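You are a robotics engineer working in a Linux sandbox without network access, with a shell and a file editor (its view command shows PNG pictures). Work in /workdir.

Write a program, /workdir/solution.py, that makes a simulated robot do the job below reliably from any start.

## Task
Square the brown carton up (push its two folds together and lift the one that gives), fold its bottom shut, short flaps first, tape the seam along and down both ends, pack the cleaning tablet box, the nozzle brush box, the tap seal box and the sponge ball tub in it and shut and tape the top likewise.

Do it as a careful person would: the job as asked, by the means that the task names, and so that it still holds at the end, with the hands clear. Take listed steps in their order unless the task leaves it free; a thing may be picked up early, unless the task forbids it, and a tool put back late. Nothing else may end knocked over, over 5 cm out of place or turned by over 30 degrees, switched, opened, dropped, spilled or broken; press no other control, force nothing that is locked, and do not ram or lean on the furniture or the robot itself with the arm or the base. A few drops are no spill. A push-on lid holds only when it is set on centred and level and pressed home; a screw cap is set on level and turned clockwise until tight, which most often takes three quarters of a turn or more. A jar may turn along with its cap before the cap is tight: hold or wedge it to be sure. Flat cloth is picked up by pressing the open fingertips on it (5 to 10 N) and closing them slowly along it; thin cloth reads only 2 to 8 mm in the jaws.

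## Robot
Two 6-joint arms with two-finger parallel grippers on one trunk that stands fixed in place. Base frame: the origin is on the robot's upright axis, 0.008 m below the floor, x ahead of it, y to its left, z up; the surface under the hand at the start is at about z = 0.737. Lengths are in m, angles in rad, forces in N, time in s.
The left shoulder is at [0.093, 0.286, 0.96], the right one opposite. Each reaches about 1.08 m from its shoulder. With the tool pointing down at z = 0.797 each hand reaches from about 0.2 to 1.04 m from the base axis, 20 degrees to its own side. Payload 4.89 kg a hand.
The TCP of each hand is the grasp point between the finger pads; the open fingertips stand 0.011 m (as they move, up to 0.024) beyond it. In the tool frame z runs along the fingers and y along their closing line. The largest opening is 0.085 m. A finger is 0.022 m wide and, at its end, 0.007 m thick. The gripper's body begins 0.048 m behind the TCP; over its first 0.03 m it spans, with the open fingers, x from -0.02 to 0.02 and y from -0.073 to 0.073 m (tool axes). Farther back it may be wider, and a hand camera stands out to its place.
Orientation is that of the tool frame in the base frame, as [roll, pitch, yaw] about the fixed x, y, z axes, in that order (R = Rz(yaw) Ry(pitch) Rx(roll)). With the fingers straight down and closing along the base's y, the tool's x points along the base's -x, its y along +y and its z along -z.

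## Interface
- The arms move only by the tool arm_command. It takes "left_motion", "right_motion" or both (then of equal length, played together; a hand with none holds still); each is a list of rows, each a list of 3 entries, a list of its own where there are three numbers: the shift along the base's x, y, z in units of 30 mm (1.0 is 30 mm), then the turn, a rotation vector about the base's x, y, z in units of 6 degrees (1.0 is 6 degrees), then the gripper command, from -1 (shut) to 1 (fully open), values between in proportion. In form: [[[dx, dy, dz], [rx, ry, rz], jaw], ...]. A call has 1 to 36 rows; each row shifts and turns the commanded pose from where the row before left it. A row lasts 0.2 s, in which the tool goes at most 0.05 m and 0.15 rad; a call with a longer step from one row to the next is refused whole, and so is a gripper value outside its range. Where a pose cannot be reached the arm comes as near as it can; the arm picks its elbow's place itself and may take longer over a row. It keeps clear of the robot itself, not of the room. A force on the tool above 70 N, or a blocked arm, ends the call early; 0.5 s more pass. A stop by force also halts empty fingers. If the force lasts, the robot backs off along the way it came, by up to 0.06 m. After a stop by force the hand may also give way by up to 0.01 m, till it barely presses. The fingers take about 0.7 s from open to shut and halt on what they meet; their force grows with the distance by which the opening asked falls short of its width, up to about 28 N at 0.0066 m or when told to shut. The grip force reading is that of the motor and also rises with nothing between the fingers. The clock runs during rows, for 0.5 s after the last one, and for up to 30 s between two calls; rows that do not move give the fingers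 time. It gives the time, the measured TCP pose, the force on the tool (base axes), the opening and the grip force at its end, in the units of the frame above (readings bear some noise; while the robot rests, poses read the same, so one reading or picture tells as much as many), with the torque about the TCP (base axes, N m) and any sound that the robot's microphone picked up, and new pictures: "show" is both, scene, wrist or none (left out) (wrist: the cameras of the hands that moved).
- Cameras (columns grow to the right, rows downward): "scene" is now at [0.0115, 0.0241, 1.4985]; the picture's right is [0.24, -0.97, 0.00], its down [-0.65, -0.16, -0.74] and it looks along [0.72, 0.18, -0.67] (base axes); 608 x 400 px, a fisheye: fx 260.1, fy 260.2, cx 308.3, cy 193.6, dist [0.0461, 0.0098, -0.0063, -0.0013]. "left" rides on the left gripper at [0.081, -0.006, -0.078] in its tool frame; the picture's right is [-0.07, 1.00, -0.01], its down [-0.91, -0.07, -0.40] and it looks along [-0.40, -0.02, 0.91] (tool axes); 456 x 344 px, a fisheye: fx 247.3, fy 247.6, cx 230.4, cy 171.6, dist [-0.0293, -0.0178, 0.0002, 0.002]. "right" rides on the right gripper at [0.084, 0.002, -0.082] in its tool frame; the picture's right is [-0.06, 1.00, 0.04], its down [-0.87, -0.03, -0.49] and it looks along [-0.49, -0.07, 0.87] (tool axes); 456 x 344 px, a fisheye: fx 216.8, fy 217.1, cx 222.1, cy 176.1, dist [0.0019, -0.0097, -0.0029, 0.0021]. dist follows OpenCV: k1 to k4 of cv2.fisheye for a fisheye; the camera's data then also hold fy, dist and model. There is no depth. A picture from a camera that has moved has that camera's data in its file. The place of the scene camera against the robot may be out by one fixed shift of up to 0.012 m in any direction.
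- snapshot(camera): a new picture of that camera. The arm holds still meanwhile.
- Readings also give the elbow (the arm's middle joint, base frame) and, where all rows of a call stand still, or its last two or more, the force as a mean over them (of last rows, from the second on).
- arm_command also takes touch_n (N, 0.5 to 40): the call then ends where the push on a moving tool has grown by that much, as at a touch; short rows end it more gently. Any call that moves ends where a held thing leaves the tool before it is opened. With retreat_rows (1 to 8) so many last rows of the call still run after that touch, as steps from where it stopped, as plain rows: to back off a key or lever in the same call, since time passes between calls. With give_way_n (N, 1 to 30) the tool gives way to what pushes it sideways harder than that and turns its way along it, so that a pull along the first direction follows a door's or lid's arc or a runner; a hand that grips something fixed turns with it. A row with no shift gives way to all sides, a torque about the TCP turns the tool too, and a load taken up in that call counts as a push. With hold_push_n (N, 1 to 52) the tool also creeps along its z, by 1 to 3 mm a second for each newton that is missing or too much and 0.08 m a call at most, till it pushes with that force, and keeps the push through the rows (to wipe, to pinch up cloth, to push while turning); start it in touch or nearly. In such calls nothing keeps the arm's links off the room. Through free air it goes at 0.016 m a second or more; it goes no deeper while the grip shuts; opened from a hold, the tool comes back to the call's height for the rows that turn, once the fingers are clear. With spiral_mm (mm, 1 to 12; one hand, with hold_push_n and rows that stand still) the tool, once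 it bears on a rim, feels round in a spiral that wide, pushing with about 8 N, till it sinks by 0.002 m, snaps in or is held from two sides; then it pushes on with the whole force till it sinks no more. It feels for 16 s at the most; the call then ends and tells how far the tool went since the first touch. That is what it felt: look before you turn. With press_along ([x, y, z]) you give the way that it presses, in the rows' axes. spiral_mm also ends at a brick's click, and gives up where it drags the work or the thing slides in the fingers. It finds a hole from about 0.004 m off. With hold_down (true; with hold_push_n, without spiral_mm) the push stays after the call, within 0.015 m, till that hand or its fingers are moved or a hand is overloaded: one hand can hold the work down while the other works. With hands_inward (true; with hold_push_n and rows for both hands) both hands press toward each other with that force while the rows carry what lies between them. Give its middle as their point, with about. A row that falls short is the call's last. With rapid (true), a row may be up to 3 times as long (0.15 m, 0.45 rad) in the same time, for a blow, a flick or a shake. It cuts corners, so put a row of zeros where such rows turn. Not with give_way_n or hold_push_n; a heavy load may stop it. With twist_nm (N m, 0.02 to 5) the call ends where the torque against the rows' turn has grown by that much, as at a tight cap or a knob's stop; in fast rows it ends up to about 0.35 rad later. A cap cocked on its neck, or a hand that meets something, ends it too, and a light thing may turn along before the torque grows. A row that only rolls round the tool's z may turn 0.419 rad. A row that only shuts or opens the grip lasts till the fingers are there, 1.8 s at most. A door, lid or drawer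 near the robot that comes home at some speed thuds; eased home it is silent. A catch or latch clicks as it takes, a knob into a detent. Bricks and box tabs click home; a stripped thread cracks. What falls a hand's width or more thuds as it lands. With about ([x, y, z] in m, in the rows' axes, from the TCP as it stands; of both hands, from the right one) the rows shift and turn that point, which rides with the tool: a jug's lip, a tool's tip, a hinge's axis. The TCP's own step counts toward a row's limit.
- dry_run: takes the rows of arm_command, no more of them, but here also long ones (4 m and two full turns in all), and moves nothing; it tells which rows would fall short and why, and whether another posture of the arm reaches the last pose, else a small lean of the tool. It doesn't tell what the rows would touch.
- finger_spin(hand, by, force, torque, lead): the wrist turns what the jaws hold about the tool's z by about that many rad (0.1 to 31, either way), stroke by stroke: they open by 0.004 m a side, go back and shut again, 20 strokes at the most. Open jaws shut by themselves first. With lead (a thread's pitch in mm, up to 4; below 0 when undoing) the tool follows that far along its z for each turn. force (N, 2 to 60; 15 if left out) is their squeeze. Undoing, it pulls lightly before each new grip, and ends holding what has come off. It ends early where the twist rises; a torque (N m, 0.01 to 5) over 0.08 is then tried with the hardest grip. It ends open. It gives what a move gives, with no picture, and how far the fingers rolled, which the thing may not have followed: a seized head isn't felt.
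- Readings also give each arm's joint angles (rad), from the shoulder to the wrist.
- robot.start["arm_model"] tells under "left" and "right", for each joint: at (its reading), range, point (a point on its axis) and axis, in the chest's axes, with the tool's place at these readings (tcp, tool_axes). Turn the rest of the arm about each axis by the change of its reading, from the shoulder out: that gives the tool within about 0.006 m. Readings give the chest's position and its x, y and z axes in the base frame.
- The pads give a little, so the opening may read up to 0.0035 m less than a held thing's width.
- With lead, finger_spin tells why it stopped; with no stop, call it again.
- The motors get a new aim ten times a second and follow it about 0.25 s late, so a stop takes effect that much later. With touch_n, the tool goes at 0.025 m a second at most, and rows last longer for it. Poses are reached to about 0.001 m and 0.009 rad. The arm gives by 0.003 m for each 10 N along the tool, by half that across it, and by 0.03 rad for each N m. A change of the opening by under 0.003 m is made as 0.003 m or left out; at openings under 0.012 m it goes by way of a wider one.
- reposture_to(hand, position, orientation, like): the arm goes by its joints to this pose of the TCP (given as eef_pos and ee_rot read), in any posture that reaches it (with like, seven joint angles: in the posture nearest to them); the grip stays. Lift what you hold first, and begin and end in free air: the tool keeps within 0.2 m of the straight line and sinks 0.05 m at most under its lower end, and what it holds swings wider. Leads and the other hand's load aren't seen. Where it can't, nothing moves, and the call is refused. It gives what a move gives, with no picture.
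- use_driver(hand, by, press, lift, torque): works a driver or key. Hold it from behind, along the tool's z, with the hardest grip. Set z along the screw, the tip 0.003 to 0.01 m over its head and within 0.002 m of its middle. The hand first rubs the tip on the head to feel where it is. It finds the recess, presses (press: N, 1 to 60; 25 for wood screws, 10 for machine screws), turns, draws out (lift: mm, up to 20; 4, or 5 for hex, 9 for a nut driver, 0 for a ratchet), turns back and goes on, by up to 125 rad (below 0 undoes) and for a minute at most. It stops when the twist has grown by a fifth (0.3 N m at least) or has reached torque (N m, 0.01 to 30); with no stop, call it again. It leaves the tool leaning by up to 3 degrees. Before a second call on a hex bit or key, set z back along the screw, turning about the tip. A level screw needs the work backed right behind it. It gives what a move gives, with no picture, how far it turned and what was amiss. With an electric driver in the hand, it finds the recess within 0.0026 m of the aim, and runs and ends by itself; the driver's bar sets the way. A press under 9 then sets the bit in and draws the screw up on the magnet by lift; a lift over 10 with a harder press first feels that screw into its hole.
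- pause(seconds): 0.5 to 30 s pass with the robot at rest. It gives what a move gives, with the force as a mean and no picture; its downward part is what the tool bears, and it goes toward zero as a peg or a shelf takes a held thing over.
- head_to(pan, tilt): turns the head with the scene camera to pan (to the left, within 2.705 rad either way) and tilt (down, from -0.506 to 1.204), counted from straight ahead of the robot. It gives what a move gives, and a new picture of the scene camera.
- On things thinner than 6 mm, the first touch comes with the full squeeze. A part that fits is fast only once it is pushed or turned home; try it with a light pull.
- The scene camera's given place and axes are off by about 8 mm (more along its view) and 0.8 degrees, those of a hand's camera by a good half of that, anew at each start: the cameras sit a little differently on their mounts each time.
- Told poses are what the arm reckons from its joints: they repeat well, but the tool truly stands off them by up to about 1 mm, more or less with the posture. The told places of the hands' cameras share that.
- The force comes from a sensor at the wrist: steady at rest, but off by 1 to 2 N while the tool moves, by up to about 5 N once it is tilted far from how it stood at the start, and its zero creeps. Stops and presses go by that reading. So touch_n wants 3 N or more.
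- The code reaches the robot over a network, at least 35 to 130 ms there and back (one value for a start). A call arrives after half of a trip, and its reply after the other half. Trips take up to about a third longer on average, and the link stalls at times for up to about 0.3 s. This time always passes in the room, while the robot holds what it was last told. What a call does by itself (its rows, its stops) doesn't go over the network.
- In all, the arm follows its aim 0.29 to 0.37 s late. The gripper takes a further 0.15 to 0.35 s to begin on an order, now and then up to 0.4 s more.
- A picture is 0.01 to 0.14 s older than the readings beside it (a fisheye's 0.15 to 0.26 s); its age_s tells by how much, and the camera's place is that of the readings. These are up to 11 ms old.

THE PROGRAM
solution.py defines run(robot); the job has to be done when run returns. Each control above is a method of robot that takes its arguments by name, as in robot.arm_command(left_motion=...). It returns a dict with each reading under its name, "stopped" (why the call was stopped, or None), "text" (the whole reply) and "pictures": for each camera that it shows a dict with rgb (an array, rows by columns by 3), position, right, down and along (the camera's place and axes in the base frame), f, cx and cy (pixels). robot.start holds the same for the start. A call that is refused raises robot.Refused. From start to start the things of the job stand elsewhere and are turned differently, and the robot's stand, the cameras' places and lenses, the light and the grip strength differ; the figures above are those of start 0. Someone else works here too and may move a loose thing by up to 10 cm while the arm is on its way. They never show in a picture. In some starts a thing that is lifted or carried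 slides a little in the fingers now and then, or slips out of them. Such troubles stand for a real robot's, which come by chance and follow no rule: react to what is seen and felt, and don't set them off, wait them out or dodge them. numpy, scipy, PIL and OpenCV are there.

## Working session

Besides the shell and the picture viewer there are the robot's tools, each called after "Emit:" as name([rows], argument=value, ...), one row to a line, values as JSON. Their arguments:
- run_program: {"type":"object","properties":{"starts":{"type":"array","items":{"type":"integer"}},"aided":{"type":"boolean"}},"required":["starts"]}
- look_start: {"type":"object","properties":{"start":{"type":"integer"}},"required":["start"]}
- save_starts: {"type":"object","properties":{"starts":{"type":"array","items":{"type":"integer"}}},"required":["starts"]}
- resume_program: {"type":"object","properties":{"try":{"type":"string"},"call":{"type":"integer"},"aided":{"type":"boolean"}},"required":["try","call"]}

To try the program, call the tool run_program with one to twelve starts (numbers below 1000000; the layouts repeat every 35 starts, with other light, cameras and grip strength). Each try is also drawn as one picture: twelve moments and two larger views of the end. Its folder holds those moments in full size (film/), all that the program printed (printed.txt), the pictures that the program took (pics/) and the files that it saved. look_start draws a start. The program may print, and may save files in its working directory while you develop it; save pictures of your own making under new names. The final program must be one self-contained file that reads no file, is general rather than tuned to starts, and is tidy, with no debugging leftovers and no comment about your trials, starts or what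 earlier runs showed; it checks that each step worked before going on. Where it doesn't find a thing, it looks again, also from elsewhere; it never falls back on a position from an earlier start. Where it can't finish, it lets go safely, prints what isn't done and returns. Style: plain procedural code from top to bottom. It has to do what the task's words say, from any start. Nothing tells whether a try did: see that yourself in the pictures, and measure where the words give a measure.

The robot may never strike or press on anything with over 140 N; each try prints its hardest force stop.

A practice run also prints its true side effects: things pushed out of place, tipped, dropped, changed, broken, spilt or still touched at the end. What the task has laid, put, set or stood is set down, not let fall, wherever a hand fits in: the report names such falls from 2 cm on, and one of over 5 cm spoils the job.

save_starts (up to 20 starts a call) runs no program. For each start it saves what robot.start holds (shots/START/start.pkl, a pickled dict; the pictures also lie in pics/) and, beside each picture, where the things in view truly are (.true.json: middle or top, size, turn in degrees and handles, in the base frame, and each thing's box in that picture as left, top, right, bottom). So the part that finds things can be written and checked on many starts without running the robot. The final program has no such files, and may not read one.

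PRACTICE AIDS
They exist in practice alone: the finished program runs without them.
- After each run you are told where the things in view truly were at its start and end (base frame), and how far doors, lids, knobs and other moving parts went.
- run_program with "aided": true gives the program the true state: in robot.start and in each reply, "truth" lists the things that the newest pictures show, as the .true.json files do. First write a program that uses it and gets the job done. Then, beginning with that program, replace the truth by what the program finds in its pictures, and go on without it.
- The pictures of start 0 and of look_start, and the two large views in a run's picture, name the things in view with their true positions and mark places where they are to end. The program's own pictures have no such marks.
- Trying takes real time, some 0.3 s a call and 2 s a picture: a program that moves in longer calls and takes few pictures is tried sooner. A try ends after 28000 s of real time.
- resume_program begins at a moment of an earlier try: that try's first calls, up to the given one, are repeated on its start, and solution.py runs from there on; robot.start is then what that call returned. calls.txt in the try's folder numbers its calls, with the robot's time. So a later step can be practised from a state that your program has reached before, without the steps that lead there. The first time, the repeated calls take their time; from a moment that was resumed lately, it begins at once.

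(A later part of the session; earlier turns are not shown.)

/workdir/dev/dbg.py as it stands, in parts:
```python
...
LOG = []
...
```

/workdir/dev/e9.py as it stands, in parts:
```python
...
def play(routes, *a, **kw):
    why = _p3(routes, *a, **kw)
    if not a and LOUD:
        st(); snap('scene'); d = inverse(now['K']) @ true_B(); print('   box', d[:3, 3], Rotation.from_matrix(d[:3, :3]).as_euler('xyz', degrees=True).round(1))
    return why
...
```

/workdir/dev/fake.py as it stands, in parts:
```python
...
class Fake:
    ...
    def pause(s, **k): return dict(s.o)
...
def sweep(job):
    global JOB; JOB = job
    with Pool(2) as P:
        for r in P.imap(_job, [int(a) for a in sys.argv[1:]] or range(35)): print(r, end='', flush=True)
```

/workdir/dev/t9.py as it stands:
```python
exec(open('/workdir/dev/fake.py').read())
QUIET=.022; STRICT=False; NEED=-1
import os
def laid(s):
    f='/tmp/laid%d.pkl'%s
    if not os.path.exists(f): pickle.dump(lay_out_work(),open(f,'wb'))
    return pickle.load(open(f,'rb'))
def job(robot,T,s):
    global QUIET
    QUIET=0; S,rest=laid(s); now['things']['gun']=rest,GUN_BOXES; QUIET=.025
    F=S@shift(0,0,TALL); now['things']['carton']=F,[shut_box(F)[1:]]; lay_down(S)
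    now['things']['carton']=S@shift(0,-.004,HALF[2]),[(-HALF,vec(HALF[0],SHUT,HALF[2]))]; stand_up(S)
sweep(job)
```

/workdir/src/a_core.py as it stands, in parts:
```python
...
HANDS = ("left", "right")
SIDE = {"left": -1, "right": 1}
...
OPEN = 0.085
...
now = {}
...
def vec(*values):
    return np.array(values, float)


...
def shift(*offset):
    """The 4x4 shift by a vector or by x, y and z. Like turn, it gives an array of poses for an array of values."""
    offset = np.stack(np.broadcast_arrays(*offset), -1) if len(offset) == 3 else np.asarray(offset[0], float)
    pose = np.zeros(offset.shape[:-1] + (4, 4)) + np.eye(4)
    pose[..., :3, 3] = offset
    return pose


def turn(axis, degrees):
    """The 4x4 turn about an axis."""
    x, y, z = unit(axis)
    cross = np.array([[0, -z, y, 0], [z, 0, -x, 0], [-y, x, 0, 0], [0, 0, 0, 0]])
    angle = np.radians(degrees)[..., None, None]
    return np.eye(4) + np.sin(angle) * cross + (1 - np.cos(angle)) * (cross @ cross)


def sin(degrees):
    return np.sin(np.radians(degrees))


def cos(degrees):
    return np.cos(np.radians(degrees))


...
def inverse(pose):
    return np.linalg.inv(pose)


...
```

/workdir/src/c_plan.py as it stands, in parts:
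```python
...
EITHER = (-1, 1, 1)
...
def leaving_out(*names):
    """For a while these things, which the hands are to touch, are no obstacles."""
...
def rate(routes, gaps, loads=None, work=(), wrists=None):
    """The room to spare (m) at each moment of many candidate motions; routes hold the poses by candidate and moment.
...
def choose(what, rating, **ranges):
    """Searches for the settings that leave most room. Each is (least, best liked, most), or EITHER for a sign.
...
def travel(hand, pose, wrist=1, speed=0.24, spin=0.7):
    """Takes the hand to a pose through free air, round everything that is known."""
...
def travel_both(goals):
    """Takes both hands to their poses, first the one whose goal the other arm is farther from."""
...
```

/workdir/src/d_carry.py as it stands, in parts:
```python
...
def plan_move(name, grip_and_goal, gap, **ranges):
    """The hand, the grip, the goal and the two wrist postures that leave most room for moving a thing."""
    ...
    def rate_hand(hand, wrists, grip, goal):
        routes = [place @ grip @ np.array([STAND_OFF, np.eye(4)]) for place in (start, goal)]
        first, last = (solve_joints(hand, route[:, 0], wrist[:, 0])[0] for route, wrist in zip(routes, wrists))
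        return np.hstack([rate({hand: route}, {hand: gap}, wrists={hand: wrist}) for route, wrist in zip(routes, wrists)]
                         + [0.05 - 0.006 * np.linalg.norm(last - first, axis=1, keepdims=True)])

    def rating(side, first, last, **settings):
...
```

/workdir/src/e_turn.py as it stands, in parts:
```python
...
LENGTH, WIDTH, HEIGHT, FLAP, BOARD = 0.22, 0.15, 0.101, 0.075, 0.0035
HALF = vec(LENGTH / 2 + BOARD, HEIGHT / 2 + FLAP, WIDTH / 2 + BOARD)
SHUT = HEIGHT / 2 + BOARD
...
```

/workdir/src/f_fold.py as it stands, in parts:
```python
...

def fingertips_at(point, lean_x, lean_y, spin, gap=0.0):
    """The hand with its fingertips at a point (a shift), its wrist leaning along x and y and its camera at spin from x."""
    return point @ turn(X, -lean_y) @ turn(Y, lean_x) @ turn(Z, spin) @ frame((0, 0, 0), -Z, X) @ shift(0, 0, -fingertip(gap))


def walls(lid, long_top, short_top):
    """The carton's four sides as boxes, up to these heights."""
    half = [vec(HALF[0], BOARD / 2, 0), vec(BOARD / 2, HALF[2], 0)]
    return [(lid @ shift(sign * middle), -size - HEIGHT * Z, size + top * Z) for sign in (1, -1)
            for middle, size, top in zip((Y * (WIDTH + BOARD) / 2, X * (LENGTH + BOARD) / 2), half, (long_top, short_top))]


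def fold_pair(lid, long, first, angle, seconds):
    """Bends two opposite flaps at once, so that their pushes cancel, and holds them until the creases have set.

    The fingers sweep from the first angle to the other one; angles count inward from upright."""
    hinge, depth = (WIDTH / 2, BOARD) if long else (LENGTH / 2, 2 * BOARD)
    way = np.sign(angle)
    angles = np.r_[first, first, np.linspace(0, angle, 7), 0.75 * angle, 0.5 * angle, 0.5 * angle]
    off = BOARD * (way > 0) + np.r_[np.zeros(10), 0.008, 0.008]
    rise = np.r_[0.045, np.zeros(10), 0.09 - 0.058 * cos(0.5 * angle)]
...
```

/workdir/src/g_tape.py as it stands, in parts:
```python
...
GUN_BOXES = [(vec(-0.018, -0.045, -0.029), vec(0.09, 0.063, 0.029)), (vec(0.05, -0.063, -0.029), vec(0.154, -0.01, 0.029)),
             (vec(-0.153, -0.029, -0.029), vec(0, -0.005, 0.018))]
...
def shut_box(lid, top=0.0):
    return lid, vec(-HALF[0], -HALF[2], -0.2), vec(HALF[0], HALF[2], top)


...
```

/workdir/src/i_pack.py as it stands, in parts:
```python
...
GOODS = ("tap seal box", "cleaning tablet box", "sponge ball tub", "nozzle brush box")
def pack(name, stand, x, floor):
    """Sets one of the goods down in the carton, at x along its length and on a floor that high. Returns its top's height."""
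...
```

Emit:
resume_program(try="068_start22", call=169, aided=true)

```text
start 22: the program ran to its end; ended at 493 s after 32 calls; force stops 0; side effects: none; picture: runs/071_start22/film.png
truly, at the start (base frame, m): brown carton middle [0.558, -0.098, 0.73], turned -117.0 degrees; cleaning tablet box middle [0.842, 0.036, 0.745], turned 64.0 degrees; brown carton inside top [0.518, -0.078, 0.807], turned -117.0 degrees; nozzle brush box middle [0.618, 0.096, 0.742], turned 154.0 degrees; tap seal box middle [0.765, 0.122, 0.742], turned 70.0 degrees; sponge ball tub middle [0.654, 0.258, 0.745], turned -111.0 degrees; brown carton back top flap middle [0.569, -0.272, 0.739], turned to 0.0 degrees (shut 90.0, open 0.0); brown carton front top flap middle [0.637, -0.138, 0.73], turned to 0.0 degrees (shut 90.0, open 0.0); brown carton left top flap middle [0.65, -0.105, 0.737], turned to 0.0 degrees (shut 90.0, open 0.0); brown carton back wall middle [0.49, -0.232, 0.739], turned to 178.0 degrees (shut 90.0, open 0.0); brown carton left wall middle [0.574, -0.067, 0.737], turned to 2.0 degrees (shut 90.0, open 0.0); brown carton back bottom flap middle [0.411, -0.192, 0.739], turned to 0.0 degrees (shut 90.0, open 0.0); brown carton front bottom flap middle [0.479, -0.058, 0.73], turned to 0.0 degrees (shut 90.0, open 0.0); brown carton left bottom flap middle [0.498, -0.028, 0.737], turned to 0.0 degrees (shut 90.0, open 0.0); carton leaflet middle [0.908, -0.309, 0.861], turned -123.0 degrees; red tape gun middle [0.48, -0.425, 0.757], turned -30.0 degrees
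truly, at the end (base frame, m): brown carton middle [0.479, -0.255, 0.781], turned -178.0 degrees; cleaning tablet box middle [0.842, 0.036, 0.745], turned 64.0 degrees; brown carton inside top [0.476, -0.178, 0.736], turned -178.0 degrees; nozzle brush box middle [0.618, 0.096, 0.742], turned 154.0 degrees; tap seal box middle [0.765, 0.122, 0.742], turned 70.0 degrees; sponge ball tub middle [0.654, 0.258, 0.745], turned -111.0 degrees; brown carton front top flap middle [0.479, -0.255, 0.87], turned to -0.2 degrees (shut 90.0, open 0.0); brown carton left top flap middle [0.585, -0.174, 0.866], turned to -0.0 degrees (shut 90.0, open 0.0); brown carton right top flap middle [0.361, -0.183, 0.866], turned to 0.0 degrees (shut 90.0, open 0.0); brown carton back top flap middle [0.467, -0.103, 0.87], turned to 1.3 degrees (shut 90.0, open 0.0); brown carton left wall middle [0.585, -0.174, 0.781], turned to 87.5 degrees (shut 90.0, open 0.0); brown carton front bottom flap middle [0.477, -0.217, 0.73], turned to 90.1 degrees (shut 90.0, open 0.0); brown carton right wall middle [0.361, -0.182, 0.781], turned to 87.5 degrees (shut 90.0, open 0.0); brown carton back wall middle [0.467, -0.102, 0.781], turned to 92.5 degrees (shut 90.0, open 0.0); brown carton left bottom flap middle [0.546, -0.177, 0.734], turned to 90.0 degrees (shut 90.0, open 0.0); brown carton right bottom flap middle [0.399, -0.179, 0.734], turned to 90.0 degrees (shut 90.0, open 0.0)
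truly, parts that move: brown carton back top flap turns from 90 (shut) to 0 (open) degrees: 0 at the start, 0 to 1.5 on the way, 1.3 at the end; brown carton front top flap turns from 90 (shut) to 0 (open) degrees: 0 at the start, -1.9 to 0.5 on the way, -0.2 at the end; brown carton left top flap turns from 90 (shut) to 0 (open) degrees: 0 at the start, 0 to 0 on the way, -0 at the end; brown carton back wall turns from 90 (shut) to 0 (open) degrees: 178 at the start, 92.5 to 178 on the way, 92.5 at the end; brown carton left wall turns from 90 (shut) to 0 (open) degrees: 2 at the start, 2 to 87.5 on the way, 87.5 at the end; brown carton back bottom flap turns from 90 (shut) to 0 (open) degrees: 0 at the start, 0 to 90.3 on the way, 90.3 at the end; brown carton front bottom flap turns from 90 (shut) to 0 (open) degrees: 0 at the start, 0 to 90.2 on the way, 90.1 at the end; brown carton left bottom flap turns from 90 (shut) to 0 (open) degrees: 0 at the start, 0 to 90.1 on the way, 90 at the end
  plan lay the carton down 0.023 (1s) lrock=-50 llean=22 lcame=1 rrock=-60 rlean=20 rcame=1 | 0r.joints=0.023@10
[4]  L p(-133 -17 132) e(-3 0 2) F(-7.7 1.0 -0.7) w10.1 R p(132 -20 126) e(2 0 -1) F(10.0 0.1 -0.1) w10.1
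   box [ 0.0004 -0.0007  0.1269] [-90.1  -0.    0.1]
[6]  L p(-133 -37 154) e(-3 1 2) F(-9.5 1.7 0.2) w10.1 R p(131 -42 152) e(2 -0 -1) F(10.9 0.5 -0.1) w10.1
   box [ 0.0002 -0.0308  0.1379] [-144.5    0.6    0.2]
[8]  L p(-134 -12 102) e(-4 1 3) F(-10.1 1.5 0.9) w10.1 R p(131 -18 101) e(2 -1 1) F(10.5 1.2 5.6) w10.1
   box [-0.0007 -0.0049  0.0806] [-178.6    0.4    0.5]
[10]  L p(-153 -11 202) e(-0 1 1) F(-0.2 2.0 0.7) w10.1 R p(152 -18 201) e(0 -1 -0) F(0.3 -0.2 0.5) w10.1
   box [-0.0002 -0.0037  0.0789] [179.9   0.    0.1]
      bB=90 fB=90 lB=90 rB=90 bT=1 fT=0 rT=0 bW=92 lW=88 rW=88
MARK lying clock 439.9
[18]  L p(16 -551 441) e(0 1 1) F(0.2 0.4 0.2) w10.1 R p(34 -124 155) e(-0 -1 -0) F(-1.2 0.6 -1.0) w40.0
   box [-0.0002 -0.0037  0.0789] [179.9   0.    0.1]
[20]  L p(16 -551 441) e(0 1 1) F(0.1 0.6 0.7) w10.1 R p(34 -124 155) e(-0 -1 -0) F(-1.1 0.3 -0.8) w3.6
   box [-0.0002 -0.0037  0.0789] [179.9   0.    0.1]
[22]  L p(16 -551 441) e(0 1 1) F(0.0 0.7 0.3) w10.1 R p(34 -124 206) e(-0 -1 1) F(-0.7 0.8 -2.3) w3.6
   box [-0.0002 -0.0047  0.1282] [179.2  -0.2   0. ]
[26]  L p(16 -551 441) e(0 1 1) F(-0.4 0.6 0.7) w10.1 R p(4 76 174) e(-0 -0 0) F(0.0 0.6 -0.5) w3.6
   box [-0.0303 -0.0006  0.0532] [90.1  0.1 -0. ]
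[28]  L p(16 -551 441) e(0 1 1) F(-0.2 0.3 0.9) w10.1 R p(4 76 174) e(-0 -0 1) F(0.1 0.3 -0.1) w30.0
   box [-0.0306 -0.0006  0.0525] [90.  -0.  -0.1]
[30]  L p(16 -551 441) e(0 1 1) F(-0.2 0.5 0.7) w10.1 R p(-42 77 212) e(-1 -0 -0) F(0.0 0.4 -0.7) w30.0
   box [-0.0306 -0.0006  0.0525] [90.  -0.  -0.1]
      fB=90 lB=90 rB=90 bT=1 fT=-0 lT=-0 rT=0 bW=92 lW=88 rW=88
MARK up clock 492.7
```

```bash
cd /workdir && export OMP_NUM_THREADS=1 OPENBLAS_NUM_THREADS=1
python3 - <<'P'
s=open('src/f_fold.py').read()
s=s[:s.index('def fold_pair')]+'''def folding_routes(lid, long, first, angle, swap, **leans):
    """For two opposite flaps, each hand's way down behind its flap (2 poses), round with it (7) and off it again (3).

    The fingers sweep from the first angle to the other one; angles count inward from upright."""
    hinge, depth = (WIDTH / 2, BOARD) if long else (LENGTH / 2, 2 * BOARD)
    way = np.sign(angle)
    angles = np.r_[first, first, np.linspace(first / 2, angle, 7), 0.75 * angle, 0.45 * angle, 0.45 * angle]
    off = BOARD * (way > 0) + np.r_[np.zeros(10), 0.006, 0.006]
    rise = np.r_[0.1 - 0.058 * cos(first), np.zeros(10), 0.09 - 0.058 * cos(0.45 * angle)]
    folded = np.clip(way * angles / 90, 0, 1)
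    poses = {}
    for hand, side in SIDE.items():
        out = side * np.asarray(swap)[..., None] * (Y if long else X)
        first_x, last_x, first_y, last_y, spin = (leans[hand + part] for part in ("_x0", "_x1", "_y0", "_y1", "_spin"))
        pose = fingertips_at(np.eye(4), side * (first_x + (last_x - first_x) * folded),
                             first_y + (last_y - first_y) * folded, spin + 90 - 90 * side)
        normal = cos(angles)[:, None] * out + np.outer(sin(angles), Z)
        corner = np.abs((normal[..., None, :] @ pose[..., :3, :2])[..., 0, :]) @ vec(0.011, 0.007)
        point = (hinge - 0.058 * sin(angles))[:, None] * out + np.outer(0.058 * cos(angles) - depth + rise, Z)
        poses[hand] = lid @ shift(point + way * (off + corner)[..., None] * normal) @ pose
    return poses


def fold_pair(lid, long, first, angle, seconds):
    """Bends two opposite flaps at once, so that their pushes cancel, and holds them until the creases have set."""
    def rating(**settings):
        return rate(folding_routes(lid, long, first, angle, **settings), now["gap"], work=walls(lid, 0 if long else FLAP - BOARD, 0))

    now["gap"].update(left=0, right=0)
    with leaving_out("carton"):
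        poses = folding_routes(lid, long, first, angle, **choose("fold the flaps", rating, **FOLDING))
    travel_both({hand: route[0] for hand, route in poses.items()})
    if play({hand: route[1:6] for hand, route in poses.items()}, speed=0.07, touch_n=22):
        play({hand: route[1::-1] for hand, route in poses.items()}, speed=0.07)
        return False
    play({hand: route[6:9] for hand, route in poses.items()}, speed=0.07)
    now["robot"].pause(seconds=seconds)
    play({hand: route[9:] for hand, route in poses.items()}, speed=0.07)
    return True


def fold_long_over_goods(lid, first):
    """Over the goods the short flaps spring up, so the right hand holds both down until the left has shut a long one on them."""
    def routes(aside, lean, camera, **settings):
        astride = fingertips_at(lid @ shift(0, settings["swap"] * aside, vec(0.1, -0.022)), 0, settings["swap"] * lean, 90 * camera, OPEN)
        return astride, *folding_routes(lid, True, first, 93, **settings).values()

    def rating(**settings):
        astride, left, right = routes(**settings)
        upright = (lid @ shift(0, settings["swap"] * HALF[2], 0) @ turn(X, -15 * settings["swap"]),
                   -HALF[0] * X, vec(HALF[0], 0, FLAP))
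        return np.hstack([rate({"left": left[:, [*range(9), 8]], "right": astride[:, [0, *[1] * 8, 0]]}, {"left": 0, "right": OPEN},
                               work=[upright, *walls(lid, 0, 0)]),
                          rate({"left": left[:, [8] * 8 + [8, 9, 10, 11]], "right": right}, {"left": 0, "right": 0})])

    with leaving_out("carton"):
        astride, left, right = routes(**choose("shut the top", rating, aside=(0.025, 0.032, 0.04), lean=(-10, 0, 25), camera=EITHER, **FOLDING))
    now["gap"].update(left=0, right=OPEN)
    travel_both({"left": left[0], "right": astride[0]})
    play({"right": astride[1:]}, speed=0.06)
    if play({"left": left[1:6]}, speed=0.07, touch_n=22):
        play({"left": left[1::-1], "right": astride[::-1]}, speed=0.07)
        return False
    play({"left": left[6:9]}, speed=0.07)
    play({"right": astride[:1]}, speed=0.08)
    now["gap"]["right"] = 0
    travel("right", right[0])
    play({"right": right[1:9]}, speed=0.07)
    now["robot"].pause(seconds=12)
    play({"left": left[9:], "right": right[9:]}, speed=0.07)
    return True
'''
s=s.replace('''def fingertips_at(''','''FOLDING = {"swap": EITHER, **{hand + part: span for hand in HANDS for part, span in (
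    ("_x0", (-15, 15, 35)), ("_x1", (-15, 15, 35)), ("_y0", (-20, 0, 20)), ("_y1", (-25, 0, 25)), ("_spin", (-100, 0, 100)))}}


def fingertips_at(''',1)
open('src/f_fold.py','w').write(s)
s=open('dev/t9.py').read()
s=s[:s.index("    F=S@shift")]+'''    F=S@shift(0,0,2*SHUT); now['things']['carton']=F,[shut_box(F,.075)[1:]]
    fold_pair(F,True,22,-45,4)
    a=pack(GOODS[0],S,.066,.007); b=pack(GOODS[1],S,-.036,.007); pack(GOODS[2],S,.066,a); pack(GOODS[3],S,-.034,b)
    fold_pair(F,False,-22,112,12); fold_long_over_goods(F,-45)
sweep(job)
'''
s=s.replace("    global QUIET\n","""    global QUIET
    for i,g in enumerate(GOODS): now['things'].setdefault(g,(now['table']@shift(.36,.6+.07*i,.015),[(-vec(.03,.02,.015),vec(.03,.02,.015))]))
""")
open('dev/t9.py','w').write(s)
P
time python3 dev/t9.py | grep -v 'plan make\|model:' | cut -c1-250 | tr '\n' ' ' | sed 's/   \([pFw[J]\)/\n  \1/g'
```

```text
 0 40 -70 40 -70 -38 -42 40 26 (11s)
  plan move the tap seal box -0.070 (0s) side=-1 first=1 last=1 lean=4 spin=1 | 1l.things=-0.070@1 2r.reach=-0.214@0 3r.things=-0.070@1
  plan move the cleaning tablet box -0.071 (0s) side=-1 first=1 last=1 lean=-8 spin=1 | 1l.things=-0.071@1 2r.reach=-0.207@1 3r.things=-0.071@1
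  plan move the sponge ball tub -0.038 (0s) side=-1 first=1 last=1 lean=9 spin=124 | 1l.things=-0.038@1 2r.reach=-0.243@1 3r.things=-0.038@1
  plan move the nozzle brush box -0.043 (0s) side=-1 first=1 last=1 lean=2 spin=-1 | 1l.things=-0.043@1 2r.reach=-0.243@0 3r.things=-0.043@1  1 40 -70 40 (4s)
  plan move the tap seal box -0.070 (0s) side=-1 first=1 last=1 lean=4 spin=1 | 1l.things=-0.070@1 2r.reach=-0.093@0 3r.things=-0.070@1
  way left 0.035 None 0.0s [ 0.43  0.32  1.65  1.7   1.41 -2.53] [ 0.01  0.85  1.22  2.13  1.54 -0.43] [ 0.023 -0.019] [36 22]
  way left 0.018 None 0.0s [ 0.43  0.32  1.65  1.7   1.41 -2.53] [ 0.01  0.85  1.22  2.13  1.54 -0.43] [ 0.023 -0.019] [36 22]
  FAIL the left hand has no free way to where it has to go ['job:14', 'pack:21', 'take:41', 'travel:209']  2 39 -70 40 -68 -39 -49 (4s)
  plan move the tap seal box -0.070 (0s) side=-1 first=1 last=1 lean=4 spin=-1 | 1l.things=-0.070@1 2r.reach=-0.079@0 3r.things=-0.070@1
  plan move the cleaning tablet box -0.069 (0s) side=-1 first=1 last=1 lean=-5 spin=1 | 1l.things=-0.069@1 2r.reach=-0.079@0 3r.things=-0.069@1
  plan move the sponge ball tub -0.039 (0s) side=-1 first=1 last=1 lean=11 spin=121 | 1l.things=-0.039@1 2r.reach=-0.100@1 3r.things=-0.039@1
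  plan move the nozzle brush box -0.050 (0s) side=-1 first=1 last=1 lean=-8 spin=1 | 0l.room=-0.050@1 2r.reach=-0.207@0
  way left 0.035 None 0.0s [ 0.52  0.26  1.7   1.79  1.46 -2.54] [-0.05  1.1   0.7   1.7   1.67 -0.78] [ 0.047 -0.049] [36 22]
  way left 0.018 None 0.0s [ 0.52  0.26  1.7   1.79  1.46 -2.54] [-0.05  1.1   0.7   1.7   1.67 -0.78] [ 0.047 -0.049] [36 22]
  FAIL the left hand has no free way to where it has to go ['job:14', 'pack:21', 'take:41', 'travel:209']  3 40 -70 40 -69 -37 -44 (4s)
  plan move the tap seal box -0.070 (0s) side=-1 first=1 last=1 lean=4 spin=1 | 1l.things=-0.070@1 2r.reach=-0.241@1 3r.things=-0.070@1
  plan move the cleaning tablet box -0.070 (0s) side=-1 first=1 last=1 lean=-0.00 spin=1 | 1l.things=-0.070@1 2r.reach=-0.148@0 3r.things=-0.070@1
  plan move the sponge ball tub -0.038 (0s) side=-1 first=1 last=1 lean=5 spin=-101 | 1l.things=-0.038@1 2r.reach=-0.237@0 3r.things=-0.038@1
  plan move the nozzle brush box -0.044 (0s) side=-1 first=1 last=1 lean=6 spin=1 | 1l.things=-0.044@1 2r.reach=-0.250@0 3r.things=-0.044@1
  FAIL the left hand cannot reach where it has to go ['job:14', 'pack:21', 'take:41', 'travel:205']  4 40 -70 40 -69 40 -42 40 (4s)
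  plan move the tap seal box -0.070 (0s) side=-1 first=1 last=1 lean=4 spin=1 | 1l.things=-0.070@1 3r.things=-0.070@1
  plan move the cleaning tablet box -0.069 (0s) side=1 first=1 last=1 lean=-2 spin=1 | 1l.things=-0.069@1 3r.things=-0.069@1
  plan move the sponge ball tub -0.043 (0s) side=-1 first=1 last=1 lean=11 spin=-169 | 1l.things=-0.043@1 2r.reach=-0.112@1 3r.things=-0.043@1
  FAIL the left hand cannot reach where it has to go ['job:14', 'pack:21', 'take:41', 'travel:205']  5 40 -70 40 -67 -38 (3s)
  plan move the tap seal box -0.070 (0s) side=-1 first=1 last=1 lean=4 spin=1 | 1l.things=-0.070@1 2r.reach=-0.154@0 3r.things=-0.070@1
  plan move the cleaning tablet box -0.067 (0s) side=-1 first=1 last=1 lean=1 spin=1 | 1l.things=-0.067@1 2r.reach=-0.179@0 3r.things=-0.067@1
  plan move the sponge ball tub -0.039 (0s) side=-1 first=1 last=1 lean=12 spin=-82 | 1l.things=-0.039@1 2r.reach=-0.249@1 3r.things=-0.039@1
  way left 0.035 None 0.0s [ 0.18 -0.05  2.04  2.01  1.58  0.42] [-0.44  0.6   1.67  2.43  1.71  0.75] [0.047 0.001] [36 22]
  way left 0.018 None 0.0s [ 0.18 -0.05  2.04  2.01  1.58  0.42] [-0.44  0.6   1.67  2.43  1.71  0.75] [0.047 0.001] [36 22]
  FAIL the left hand has no free way to where it has to go ['job:14', 'pack:21', 'take:41', 'travel:209']  6 40 -75 40 -67 40 -39 40 -38 40 27 (11s)
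  plan move the tap seal box -0.075 (0s) side=-1 first=1 last=1 lean=12 spin=1 | 1l.things=-0.075@1 3r.things=-0.075@1
  plan move the cleaning tablet box -0.068 (0s) side=1 first=1 last=1 lean=-4 spin=1 | 1l.things=-0.068@1 3r.things=-0.068@1
  plan move the sponge ball tub -0.040 (0s) side=-1 first=1 last=1 lean=12 spin=-76 | 1l.things=-0.040@1 2r.reach=-0.069@1 3r.things=-0.040@1
  plan move the nozzle brush box -0.038 (0s) side=-1 first=1 last=1 lean=-0.19 spin=1 | 1l.things=-0.038@1 3r.things=-0.038@1  7 40 -70 40 -68 40 -36 40 -41 (4s)
  plan move the tap seal box -0.070 (0s) side=-1 first=1 last=1 lean=4 spin=1 | 1l.things=-0.070@1 3r.things=-0.070@1
  plan move the cleaning tablet box -0.068 (0s) side=1 first=1 last=1 lean=-0.73 spin=1 | 1l.things=-0.068@1 3r.things=-0.068@1
  plan move the sponge ball tub -0.037 (0s) side=-1 first=1 last=1 lean=6 spin=83 | 1l.things=-0.037@1 2r.reach=-0.052@0 3r.things=-0.037@1
  plan move the nozzle brush box -0.041 (0s) side=-1 first=1 last=1 lean=-8 spin=1 | 1l.things=-0.041@1 2r.reach=-0.040@1 3r.things=-0.041@1
  FAIL the left hand cannot reach where it has to go ['job:14', 'pack:21', 'take:41', 'travel:205']  8 40 -70 40 -68 (4s)
  plan move the tap seal box -0.070 (0s) side=-1 first=1 last=1 lean=4 spin=1 | 1l.things=-0.070@1 3r.things=-0.070@1
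  plan move the cleaning tablet box -0.068 (0s) side=-1 first=1 last=1 lean=6 spin=-1 | 1l.things=-0.068@1 3r.things=-0.068@1
  FAIL the left hand cannot reach where it has to go ['job:14', 'pack:21', 'take:41', 'travel:205']  9 40 -74 40 -67 -34 -36 40 26 (10s)
  plan move the tap seal box -0.075 (0s) side=-1 first=1 last=1 lean=12 spin=1 | 1l.things=-0.075@1 3r.things=-0.075@1
  plan move the cleaning tablet box -0.067 (0s) side=-1 first=1 last=1 lean=3 spin=1 | 1l.things=-0.067@1 3r.things=-0.067@1
  plan move the sponge ball tub -0.034 (0s) side=-1 first=1 last=1 lean=7 spin=125 | 1l.things=-0.034@1 2r.reach=-0.031@0 3r.things=-0.034@1
  plan move the nozzle brush box -0.036 (0s) side=-1 first=1 last=1 lean=-0.00 spin=1 | 1l.things=-0.036@1 3r.things=-0.036@1 10 40 -70 40 -67 -32 -36 40 27 (11s)
  plan move the tap seal box -0.070 (0s) side=-1 first=1 last=1 lean=4 spin=-1 | 1l.things=-0.070@1 2r.reach=-0.146@0 3r.things=-0.070@1
  plan move the cleaning tablet box -0.067 (0s) side=-1 first=1 last=1 lean=-4 spin=1 | 1l.things=-0.067@1 2r.reach=-0.111@0 3r.things=-0.067@1
  plan move the sponge ball tub -0.032 (0s) side=-1 first=1 last=1 lean=5 spin=-174 | 1l.things=-0.032@1 2r.reach=-0.218@1 3r.things=-0.032@1
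  plan move the nozzle brush box -0.036 (0s) side=-1 first=1 last=1 lean=1 spin=1 | 1l.things=-0.036@1 2r.reach=-0.221@0 3r.things=-0.036@1 11 40 -70 40 -69 40 -40 40 -41 40 26 (11s)
  plan move the tap seal box -0.070 (0s) side=1 first=1 last=1 lean=4 spin=1 | 1l.things=-0.070@1 3r.things=-0.070@1
  plan move the cleaning tablet box -0.069 (0s) side=-1 first=1 last=1 lean=-5 spin=1 | 1l.things=-0.069@1 3r.things=-0.069@1
  plan move the sponge ball tub -0.040 (0s) side=1 first=1 last=1 lean=5 spin=77 | 0l.reach=-0.107@1 1l.things=-0.040@1 2r.things=-0.034@1 3r.things=-0.040@1
  plan move the nozzle brush box -0.042 (0s) side=1 first=1 last=1 lean=-0.19 spin=1 | 1l.things=-0.042@1 3r.things=-0.042@1 12 40 -73 40 -68 -35 -38 40 27 (11s)
  plan move the tap seal box -0.074 (0s) side=-1 first=1 last=1 lean=7 spin=-1 | 1l.things=-0.074@1 2r.reach=-0.141@1 3r.things=-0.074@1
  plan move the cleaning tablet box -0.069 (0s) side=-1 first=1 last=1 lean=-8 spin=1 | 1l.things=-0.069@1 3r.things=-0.069@1
  plan move the sponge ball tub -0.036 (0s) side=-1 first=1 last=1 lean=12 spin=-117 | 1l.things=-0.036@1 2r.reach=-0.179@1 3r.things=-0.036@1
  plan move the nozzle brush box -0.038 (0s) side=-1 first=1 last=1 lean=-0.47 spin=1 | 1l.things=-0.038@1 2r.reach=-0.110@0 3r.things=-0.038@1 13 40 -75 40 -68 -39 40 -41 (4s)
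  plan move the tap seal box -0.075 (0s) side=1 first=1 last=1 lean=10 spin=1 | 0l.reach=-0.161@0 1l.things=-0.075@1 3r.things=-0.075@1
  plan move the cleaning tablet box -0.068 (0s) side=1 first=1 last=1 lean=-0.77 spin=1 | 1l.things=-0.068@1 3r.things=-0.068@1
  plan move the sponge ball tub -0.040 (0s) side=-1 first=1 last=1 lean=6 spin=-158 | 1l.things=-0.040@1 3r.things=-0.040@1
  plan move the nozzle brush box -0.041 (0s) side=-1 first=1 last=1 lean=-8 spin=1 | 1l.things=-0.041@1 2r.reach=-0.041@0 3r.things=-0.041@1
  FAIL the left hand cannot reach where it has to go ['job:14', 'pack:21', 'take:41', 'travel:205'] 14 40 -70 40 (3s)
  plan move the tap seal box -0.070 (0s) side=-1 first=1 last=1 lean=4 spin=1 | 0l.room=-0.069@0 1l.things=-0.070@1 2r.reach=-0.165@0 3r.things=-0.070@1
  way left 0.035 None 0.0s [ 0.43  0.4   1.57  1.86  1.23 -1.78] [ 0.05  1.25  0.39  1.68  1.52 -0.87] [ 0.023 -0.069] [36 22]
  way left 0.018 None 0.0s [ 0.43  0.4   1.57  1.86  1.23 -1.78] [ 0.05  1.25  0.39  1.68  1.52 -0.87] [ 0.023 -0.069] [36 22]
  FAIL the left hand has no free way to where it has to go ['job:14', 'pack:21', 'take:41', 'travel:209'] 15 40 -76 40 -69 40 -41 40 -41 40 26 (11s)
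  plan move the tap seal box -0.076 (0s) side=-1 first=1 last=1 lean=11 spin=1 | 1l.things=-0.076@1 3r.things=-0.076@1
  plan move the cleaning tablet box -0.069 (0s) side=1 first=1 last=1 lean=0.64 spin=1 | 1l.things=-0.069@1 3r.things=-0.069@1
  plan move the sponge ball tub -0.042 (0s) side=-1 first=1 last=1 lean=10 spin=51 | 1l.things=-0.042@1 2r.reach=-0.056@1 3r.things=-0.042@1
  plan move the nozzle brush box -0.042 (0s) side=-1 first=1 last=1 lean=0.26 spin=1 | 1l.things=-0.042@1 3r.things=-0.042@1 16 40 -76 40 (3s)
  plan move the tap seal box -0.076 (0s) side=-1 first=1 last=1 lean=12 spin=-1 | 1l.things=-0.076@1 2r.reach=-0.086@1 3r.things=-0.076@1
  FAIL the left hand cannot reach where it has to go ['job:14', 'pack:21', 'take:41', 'travel:205'] 17 40 -70 40 (3s)
  plan move the tap seal box -0.070 (0s) side=-1 first=1 last=1 lean=4 spin=1 | 1l.things=-0.070@1 3r.things=-0.070@1
  FAIL the left hand cannot reach where it has to go ['job:14', 'pack:21', 'take:41', 'travel:205'] 18 40 -70 40 -69 -40 40 -42 40 40 27 (10s)
  plan move the tap seal box -0.070 (0s) side=1 first=1 last=1 lean=4 spin=1 | 1l.things=-0.070@1 3r.things=-0.070@1
  plan move the cleaning tablet box -0.069 (0s) side=1 first=1 last=1 lean=2 spin=1 | 0l.reach=-0.064@0 1l.things=-0.069@1 3r.things=-0.069@1
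  plan move the sponge ball tub -0.041 (0s) side=-1 first=1 last=1 lean=12 spin=-109 | 1l.things=-0.041@1 3r.things=-0.041@1
  plan move the nozzle brush box -0.042 (0s) side=1 first=1 last=1 lean=-3 spin=1 | 0l.reach=-0.119@0 1l.things=-0.042@1 3r.things=-0.042@1 19 40 -70 40 (3s)
  plan move the tap seal box -0.070 (0s) side=-1 first=1 last=1 lean=4 spin=1 | 1l.things=-0.070@1 2r.reach=-0.146@0 3r.things=-0.070@1
  way left 0.035 None 0.0s [ 0.3   0.21  1.8   1.78  1.45 -2.42] [0.09 1.35 0.2  1.53 1.64 1.77] [ 0.022 -0.001] [36 22]
  way left 0.018 None 0.0s [ 0.3   0.21  1.8   1.78  1.45 -2.42] [0.09 1.35 0.2  1.53 1.64 1.77] [ 0.022 -0.001] [36 22]
  FAIL the left hand has no free way to where it has to go ['job:14', 'pack:21', 'take:41', 'travel:209'] 20 40 -70 40 (3s)
  plan move the tap seal box -0.070 (0s) side=-1 first=1 last=1 lean=4 spin=-1 | 1l.things=-0.070@1 2r.reach=-0.083@0 3r.things=-0.070@1
  way left 0.035 None 0.0s [ 0.52  0.46  1.51  1.85  1.24 -1.81] [ 0.15  1.17  0.59  1.8   1.51 -0.95] [ 0.022 -0.021] [36 22]
  way left 0.018 None 0.0s [ 0.52  0.46  1.51  1.85  1.24 -1.81] [ 0.15  1.17  0.59  1.8   1.51 -0.95] [ 0.022 -0.021] [36 22]
  FAIL the left hand has no free way to where it has to go ['job:14', 'pack:21', 'take:41', 'travel:209'] 21 40 -70 40 (2s)
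  plan move the tap seal box -0.070 (0s) side=-1 first=1 last=1 lean=4 spin=1 | 1l.things=-0.070@1 2r.reach=-0.128@0 3r.things=-0.070@1
  FAIL the left hand cannot reach where it has to go ['job:14', 'pack:21', 'take:41', 'travel:205'] 22 40 -70 40 -67 -39 -38 40 26 (10s)
  plan move the tap seal box -0.070 (0s) side=1 first=1 last=1 lean=4 spin=-1 | 1l.things=-0.070@1 3r.things=-0.070@1
  plan move the cleaning tablet box -0.068 (0s) side=1 first=1 last=1 lean=-1 spin=1 | 1l.things=-0.068@1 3r.things=-0.068@1
  plan move the sponge ball tub -0.040 (0s) side=1 first=1 last=1 lean=5 spin=50 | 0l.room=-0.034@1 1l.things=-0.040@1 3r.things=-0.040@1
  plan move the nozzle brush box -0.038 (0s) side=1 first=1 last=1 lean=0.00 spin=1 | 1l.things=-0.038@1 3r.things=-0.038@1 23 40 -70 40 -70 40 (3s)
  plan move the tap seal box -0.070 (0s) side=1 first=1 last=1 lean=4 spin=1 | 1l.things=-0.070@1 3r.things=-0.070@1
  plan move the cleaning tablet box -0.070 (0s) side=-1 first=1 last=1 lean=-8 spin=1 | 1l.things=-0.070@1 2r.reach=-0.086@0 3r.things=-0.070@1
  FAIL the left hand cannot reach where it has to go ['job:14', 'pack:21', 'take:41', 'travel:205'] 24 40 -73 40 -67 -37 -36 40 27 (11s)
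  plan move the tap seal box -0.074 (0s) side=-1 first=1 last=1 lean=9 spin=1 | 1l.things=-0.074@1 2r.reach=-0.127@1 3r.things=-0.074@1
  plan move the cleaning tablet box -0.067 (0s) side=-1 first=1 last=1 lean=-0.31 spin=1 | 1l.things=-0.067@1 3r.things=-0.067@1
  plan move the sponge ball tub -0.037 (0s) side=-1 first=1 last=1 lean=5 spin=146 | 1l.things=-0.037@1 2r.reach=-0.084@1 3r.things=-0.037@1
  plan move the nozzle brush box -0.036 (0s) side=-1 first=1 last=1 lean=-0.45 spin=1 | 1l.things=-0.036@1 2r.reach=-0.062@0 3r.things=-0.036@1 25 39 -76 40 (3s)
  plan move the tap seal box -0.076 (0s) side=-1 first=1 last=1 lean=12 spin=-1 | 1l.things=-0.076@1 2r.reach=-0.094@0 3r.things=-0.076@1
  FAIL the left hand cannot reach where it has to go ['job:14', 'pack:21', 'take:41', 'travel:205'] 26 40 -70 40 -70 -38 (3s)
  plan move the tap seal box -0.070 (0s) side=-1 first=1 last=1 lean=4 spin=1 | 1l.things=-0.070@1 2r.reach=-0.065@0 3r.things=-0.070@1
  plan move the cleaning tablet box -0.070 (0s) side=-1 first=1 last=1 lean=6 spin=-1 | 1l.things=-0.070@1 2r.reach=-0.134@1 3r.things=-0.070@1
  plan move the sponge ball tub -0.038 (0s) side=-1 first=1 last=1 lean=11 spin=-164 | 1l.things=-0.038@1 2r.reach=-0.192@1 3r.things=-0.038@1
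  FAIL the left hand cannot reach where it has to go ['job:14', 'pack:21', 'take:41', 'travel:205'] 27 40 -70 40 (3s)
  plan move the tap seal box -0.070 (0s) side=-1 first=1 last=1 lean=4 spin=1 | 1l.things=-0.070@1 3r.things=-0.070@1
  FAIL the left hand cannot reach where it has to go ['job:14', 'pack:21', 'take:41', 'travel:205'] 28 40 -70 40 -69 40 -41 40 -44 (4s)
  plan move the tap seal box -0.070 (0s) side=-1 first=1 last=1 lean=4 spin=1 | 1l.things=-0.070@1 2r.reach=-0.099@0 3r.things=-0.070@1
  plan move the cleaning tablet box -0.070 (0s) side=1 first=1 last=1 lean=3 spin=1 | 1l.things=-0.070@1 3r.things=-0.070@1
  plan move the sponge ball tub -0.041 (0s) side=-1 first=1 last=1 lean=4 spin=42 | 1l.things=-0.041@1 2r.reach=-0.065@0 3r.things=-0.041@1
  plan move the nozzle brush box -0.045 (0s) side=-1 first=1 last=1 lean=-7 spin=1 | 1l.things=-0.045@1 3r.things=-0.045@1
  FAIL the left hand cannot reach where it has to go ['job:14', 'pack:21', 'take:41', 'travel:205'] 29 40 -70 40 -70 -40 -43 40 26 (10s)
  plan move the tap seal box -0.070 (0s) side=-1 first=1 last=1 lean=4 spin=1 | 1l.things=-0.070@1 2r.reach=-0.150@0 3r.things=-0.070@1
  plan move the cleaning tablet box -0.070 (0s) side=-1 first=1 last=1 lean=6 spin=-1 | 1l.things=-0.070@1 2r.reach=-0.227@1 3r.things=-0.070@1
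  plan move the sponge ball tub -0.041 (0s) side=-1 first=1 last=1 lean=5 spin=104 | 1l.things=-0.041@1 2r.reach=-0.226@0 3r.things=-0.041@1
  plan move the nozzle brush box -0.044 (0s) side=-1 first=1 last=1 lean=-0.21 spin=1 | 1l.things=-0.044@1 2r.reach=-0.160@0 3r.things=-0.044@1 30 40 -76 40 -69 40 -43 40 -42 40 26 (11s)
  plan move the tap seal box -0.076 (0s) side=-1 first=1 last=1 lean=11 spin=1 | 1l.things=-0.076@1 3r.things=-0.076@1
  plan move the cleaning tablet box -0.069 (0s) side=1 first=1 last=1 lean=-0.38 spin=1 | 1l.things=-0.069@1 3r.things=-0.069@1
  plan move the sponge ball tub -0.044 (0s) side=-1 first=1 last=1 lean=12 spin=165 | 1l.things=-0.044@1 2r.reach=-0.089@1 3r.things=-0.044@1
  plan move the nozzle brush box -0.042 (0s) side=-1 first=1 last=1 lean=6 spin=1 | 1l.things=-0.042@1 3r.things=-0.042@1 31 40 -70 40 -67 40 -36 40 -38 40 40 26 (11s)
  plan move the tap seal box -0.070 (0s) side=-1 first=1 last=1 lean=4 spin=1 | 1l.things=-0.070@1 3r.things=-0.070@1
  plan move the cleaning tablet box -0.068 (0s) side=1 first=1 last=1 lean=-0.45 spin=1 | 1l.things=-0.068@1 3r.things=-0.068@1
  plan move the sponge ball tub -0.037 (0s) side=-1 first=1 last=1 lean=10 spin=45 | 1l.things=-0.037@1 3r.things=-0.037@1
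  plan move the nozzle brush box -0.038 (0s) side=1 first=1 last=1 lean=0.79 spin=1 | 0l.reach=-0.047@0 1l.things=-0.038@1 3r.things=-0.038@1 32 40 -76 40 (3s)
  plan move the tap seal box -0.077 (0s) side=-1 first=1 last=1 lean=12 spin=1 | 1l.things=-0.077@1 2r.reach=-0.098@1 3r.things=-0.077@1
  FAIL the left hand cannot reach where it has to go ['job:14', 'pack:21', 'take:41', 'travel:205'] 33 40 -70 40 -70 -41 40 -43 40 (5s)
  plan move the tap seal box -0.070 (0s) side=-1 first=1 last=1 lean=4 spin=-1 | 1l.things=-0.070@1 3r.things=-0.070@1
  plan move the cleaning tablet box -0.070 (0s) side=-1 first=1 last=1 lean=6 spin=-1 | 1l.things=-0.070@1 3r.things=-0.070@1
  plan move the sponge ball tub -0.041 (0s) side=1 first=1 last=1 lean=5 spin=-15 | 1l.things=-0.041@1 3r.things=-0.041@1
  plan move the nozzle brush box -0.044 (0s) side=-1 first=1 last=1 lean=-0.55 spin=1 | 1l.things=-0.044@1 2r.reach=-0.112@0 3r.things=-0.044@1
  way left 0.035 None 0.0s [-0.56 -0.37  1.83  1.45  1.57  1.19] [ 0.12  1.2   0.52  1.72  1.58 -0.74] [ 0.087 -0.016] [ 7 22]
  way left 0.018 None 0.0s [-0.56 -0.37  1.83  1.45  1.57  1.19] [ 0.12  1.2   0.52  1.72  1.58 -0.74] [ 0.087 -0.016] [ 7 22]
  FAIL the left hand has no free way to where it has to go ['job:14', 'pack:21', 'take:41', 'travel:209'] 34 40 -77 40 -70 (3s)
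  plan move the tap seal box -0.078 (0s) side=-1 first=1 last=1 lean=12 spin=1 | 1l.things=-0.078@1 2r.reach=-0.099@1 3r.things=-0.078@1
  plan move the cleaning tablet box -0.070 (0s) side=-1 first=1 last=1 lean=6 spin=1 | 1l.things=-0.070@1 2r.reach=-0.224@0 3r.things=-0.070@1
  FAIL the left hand cannot reach where it has to go ['job:14', 'pack:21', 'take:41', 'travel:205'] 
real	1m48.611s
user	3m8.085s
sys	0m21.646s
```

```bash
cd /workdir && export OMP_NUM_THREADS=1 OPENBLAS_NUM_THREADS=1 && python3 - <<'P'
s=open('src/d_carry.py').read()
s=s.replace('''        return np.hstack([rate({hand: route}, {hand: gap}, wrists={hand: wrist}) for route, wrist in zip(routes, wrists)]
                         + [0.05 - 0.006 * np.linalg.norm(last - first, axis=1, keepdims=True)])
''','''        taking = rate({hand: routes[0]}, {hand: gap}, wrists={hand: wrists[0]})
        with leaving_out("carton"):
            putting = rate({hand: routes[1]}, {hand: gap}, wrists={hand: wrists[1]})
        return np.hstack([taking, putting, 0.05 - 0.006 * np.linalg.norm(last - first, axis=1, keepdims=True)])
''')
open('src/d_carry.py','w').write(s)
P
cat > dev/t10.py <<'P'
exec(open('/workdir/dev/t9.py').read().split('def job')[0])
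def job(robot,T,s):
    global QUIET
    QUIET=-9; S,rest=laid(s); now['things']['gun']=rest,GUN_BOXES
    F=S@shift(0,0,2*SHUT); now['things']['carton']=F,[(vec(-.115,-.11,-.108),vec(.115,.11,.075))]
    out=[]
    for name,x,floor in zip(GOODS,(.066,-.036,.066,-.034),(.007,.007,.033,.04)):
        if name not in now['things']: out.append('-'); continue
        (low, high), = now["things"][name][1]; tub=name.endswith('tub'); r=[]
        for e,L in ((1,0),(-1,0),(1,1)):
            def gg(spin, lean, about=0):
                spin = spin if tub else 90 - 90 * spin
                grip = fingertips_at(turn(Z, spin) @ shift(0, 0, high[2] - 0.018), lean, 0, 0, 2 * high[1])
                return grip, now['things'][name][0] if L else S @ shift(e*x, 0, floor + high[2]) @ turn(Z, 180 * (e*x > 0) - spin)
            plan_move(name, gg, .07, lean=(-55,0,35) if L else (4, 7, 20) if x > 0 else (-12, 0, 12), spin=(-180, 0, 180) if tub else EITHER); r.append(min(40,round(1000*LOG.pop()[1])))
        out.append('%s y%.2f %s'%(name[:3],(inverse(now['table'])@now['things'][name][0])[1,3],r) if min(r[:2])<20 else 'ok')
    print('  ',*out)
make_way=lambda *a:0
sweep(job)
P
time python3 dev/t10.py | paste - - | cut -c1-200
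```

```text
multiprocessing.pool.RemoteTraceback: 
"""
Traceback (most recent call last):
  File "<string>", line 29, in _job
  File "/workdir/dev/t10.py", line 15, in job
    plan_move(name, gg, .07, lean=(-55,0,35) if L else (4, 7, 20) if x > 0 else (-12, 0, 12), spin=(-180, 0, 180) if tub else EITHER); r.append(min(40,round(1000*LOG.pop()[1])))
    ~~~~~~~~~^^^^^^^^^^^^^^^^^^^^^^^^^^^^^^^^^^^^^^^^^^^^^^^^^^^^^^^^^^^^^^^^^^^^^^^^^^^^^^^^^^^^^^^^^^^^^^^^^^^^^^^^^^^^^^^^^^^^^^^^
  File "/workdir/src/d_carry.py", line 33, in plan_move
    chosen = choose(f"move the {name}", rating, side=EITHER, first=EITHER, last=EITHER, **ranges)
  File "/workdir/dev/dbg.py", line 95, in choose
    t = time.time(); p = _choose(what, rating, **ranges); now['spare'] = []
                         ~~~~~~~^^^^^^^^^^^^^^^^^^^^^^^^
  File "/workdir/src/c_plan.py", line 136, in choose
    tries, costs, spare = judge(np.vstack([liked, chance.uniform(low, high, (70 * len(low), len(low)))]))
                          ~~~~~^^^^^^^^^^^^^^^^^^^^^^^^^^^^^^^^^^^^^^^^^^^^^^^^^^^^^^^^^^^^^^^^^^^^^^^^^^
  File "/workdir/src/c_plan.py", line 132, in judge
    spare = rating(**{name: tries[:, [k]] for k, name in enumerate(ranges)})
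  File "/workdir/src/d_carry.py", line 30, in rating
    return np.where(side < 0, *[rate_hand(hand, (first, last), *grip_and_goal(**settings)) for hand in HANDS])
                                                                ~~~~~~~~~~~~~^^^^^^^^^^^^
  File "/workdir/dev/t10.py", line 14, in gg
    return grip, now['things'][name][0] if L else S @ shift(e*x, 0, floor + high[2]) @ turn(Z, 180 * (e*x > 0) - spin)
                 ~~~~~~~~~~~~~^^^^^^
KeyError: 'tap seal box'
"""

The above exception was the direct cause of the following exception:

Traceback (most recent call last):
  File "/workdir/dev/t10.py", line 19, in <module>
    sweep(job)
    ~~~~~^^^^^
  File "<string>", line 35, in sweep
KeyError: 'tap seal box'

real	0m0.986s
user	0m1.384s
sys	0m0.133s
```

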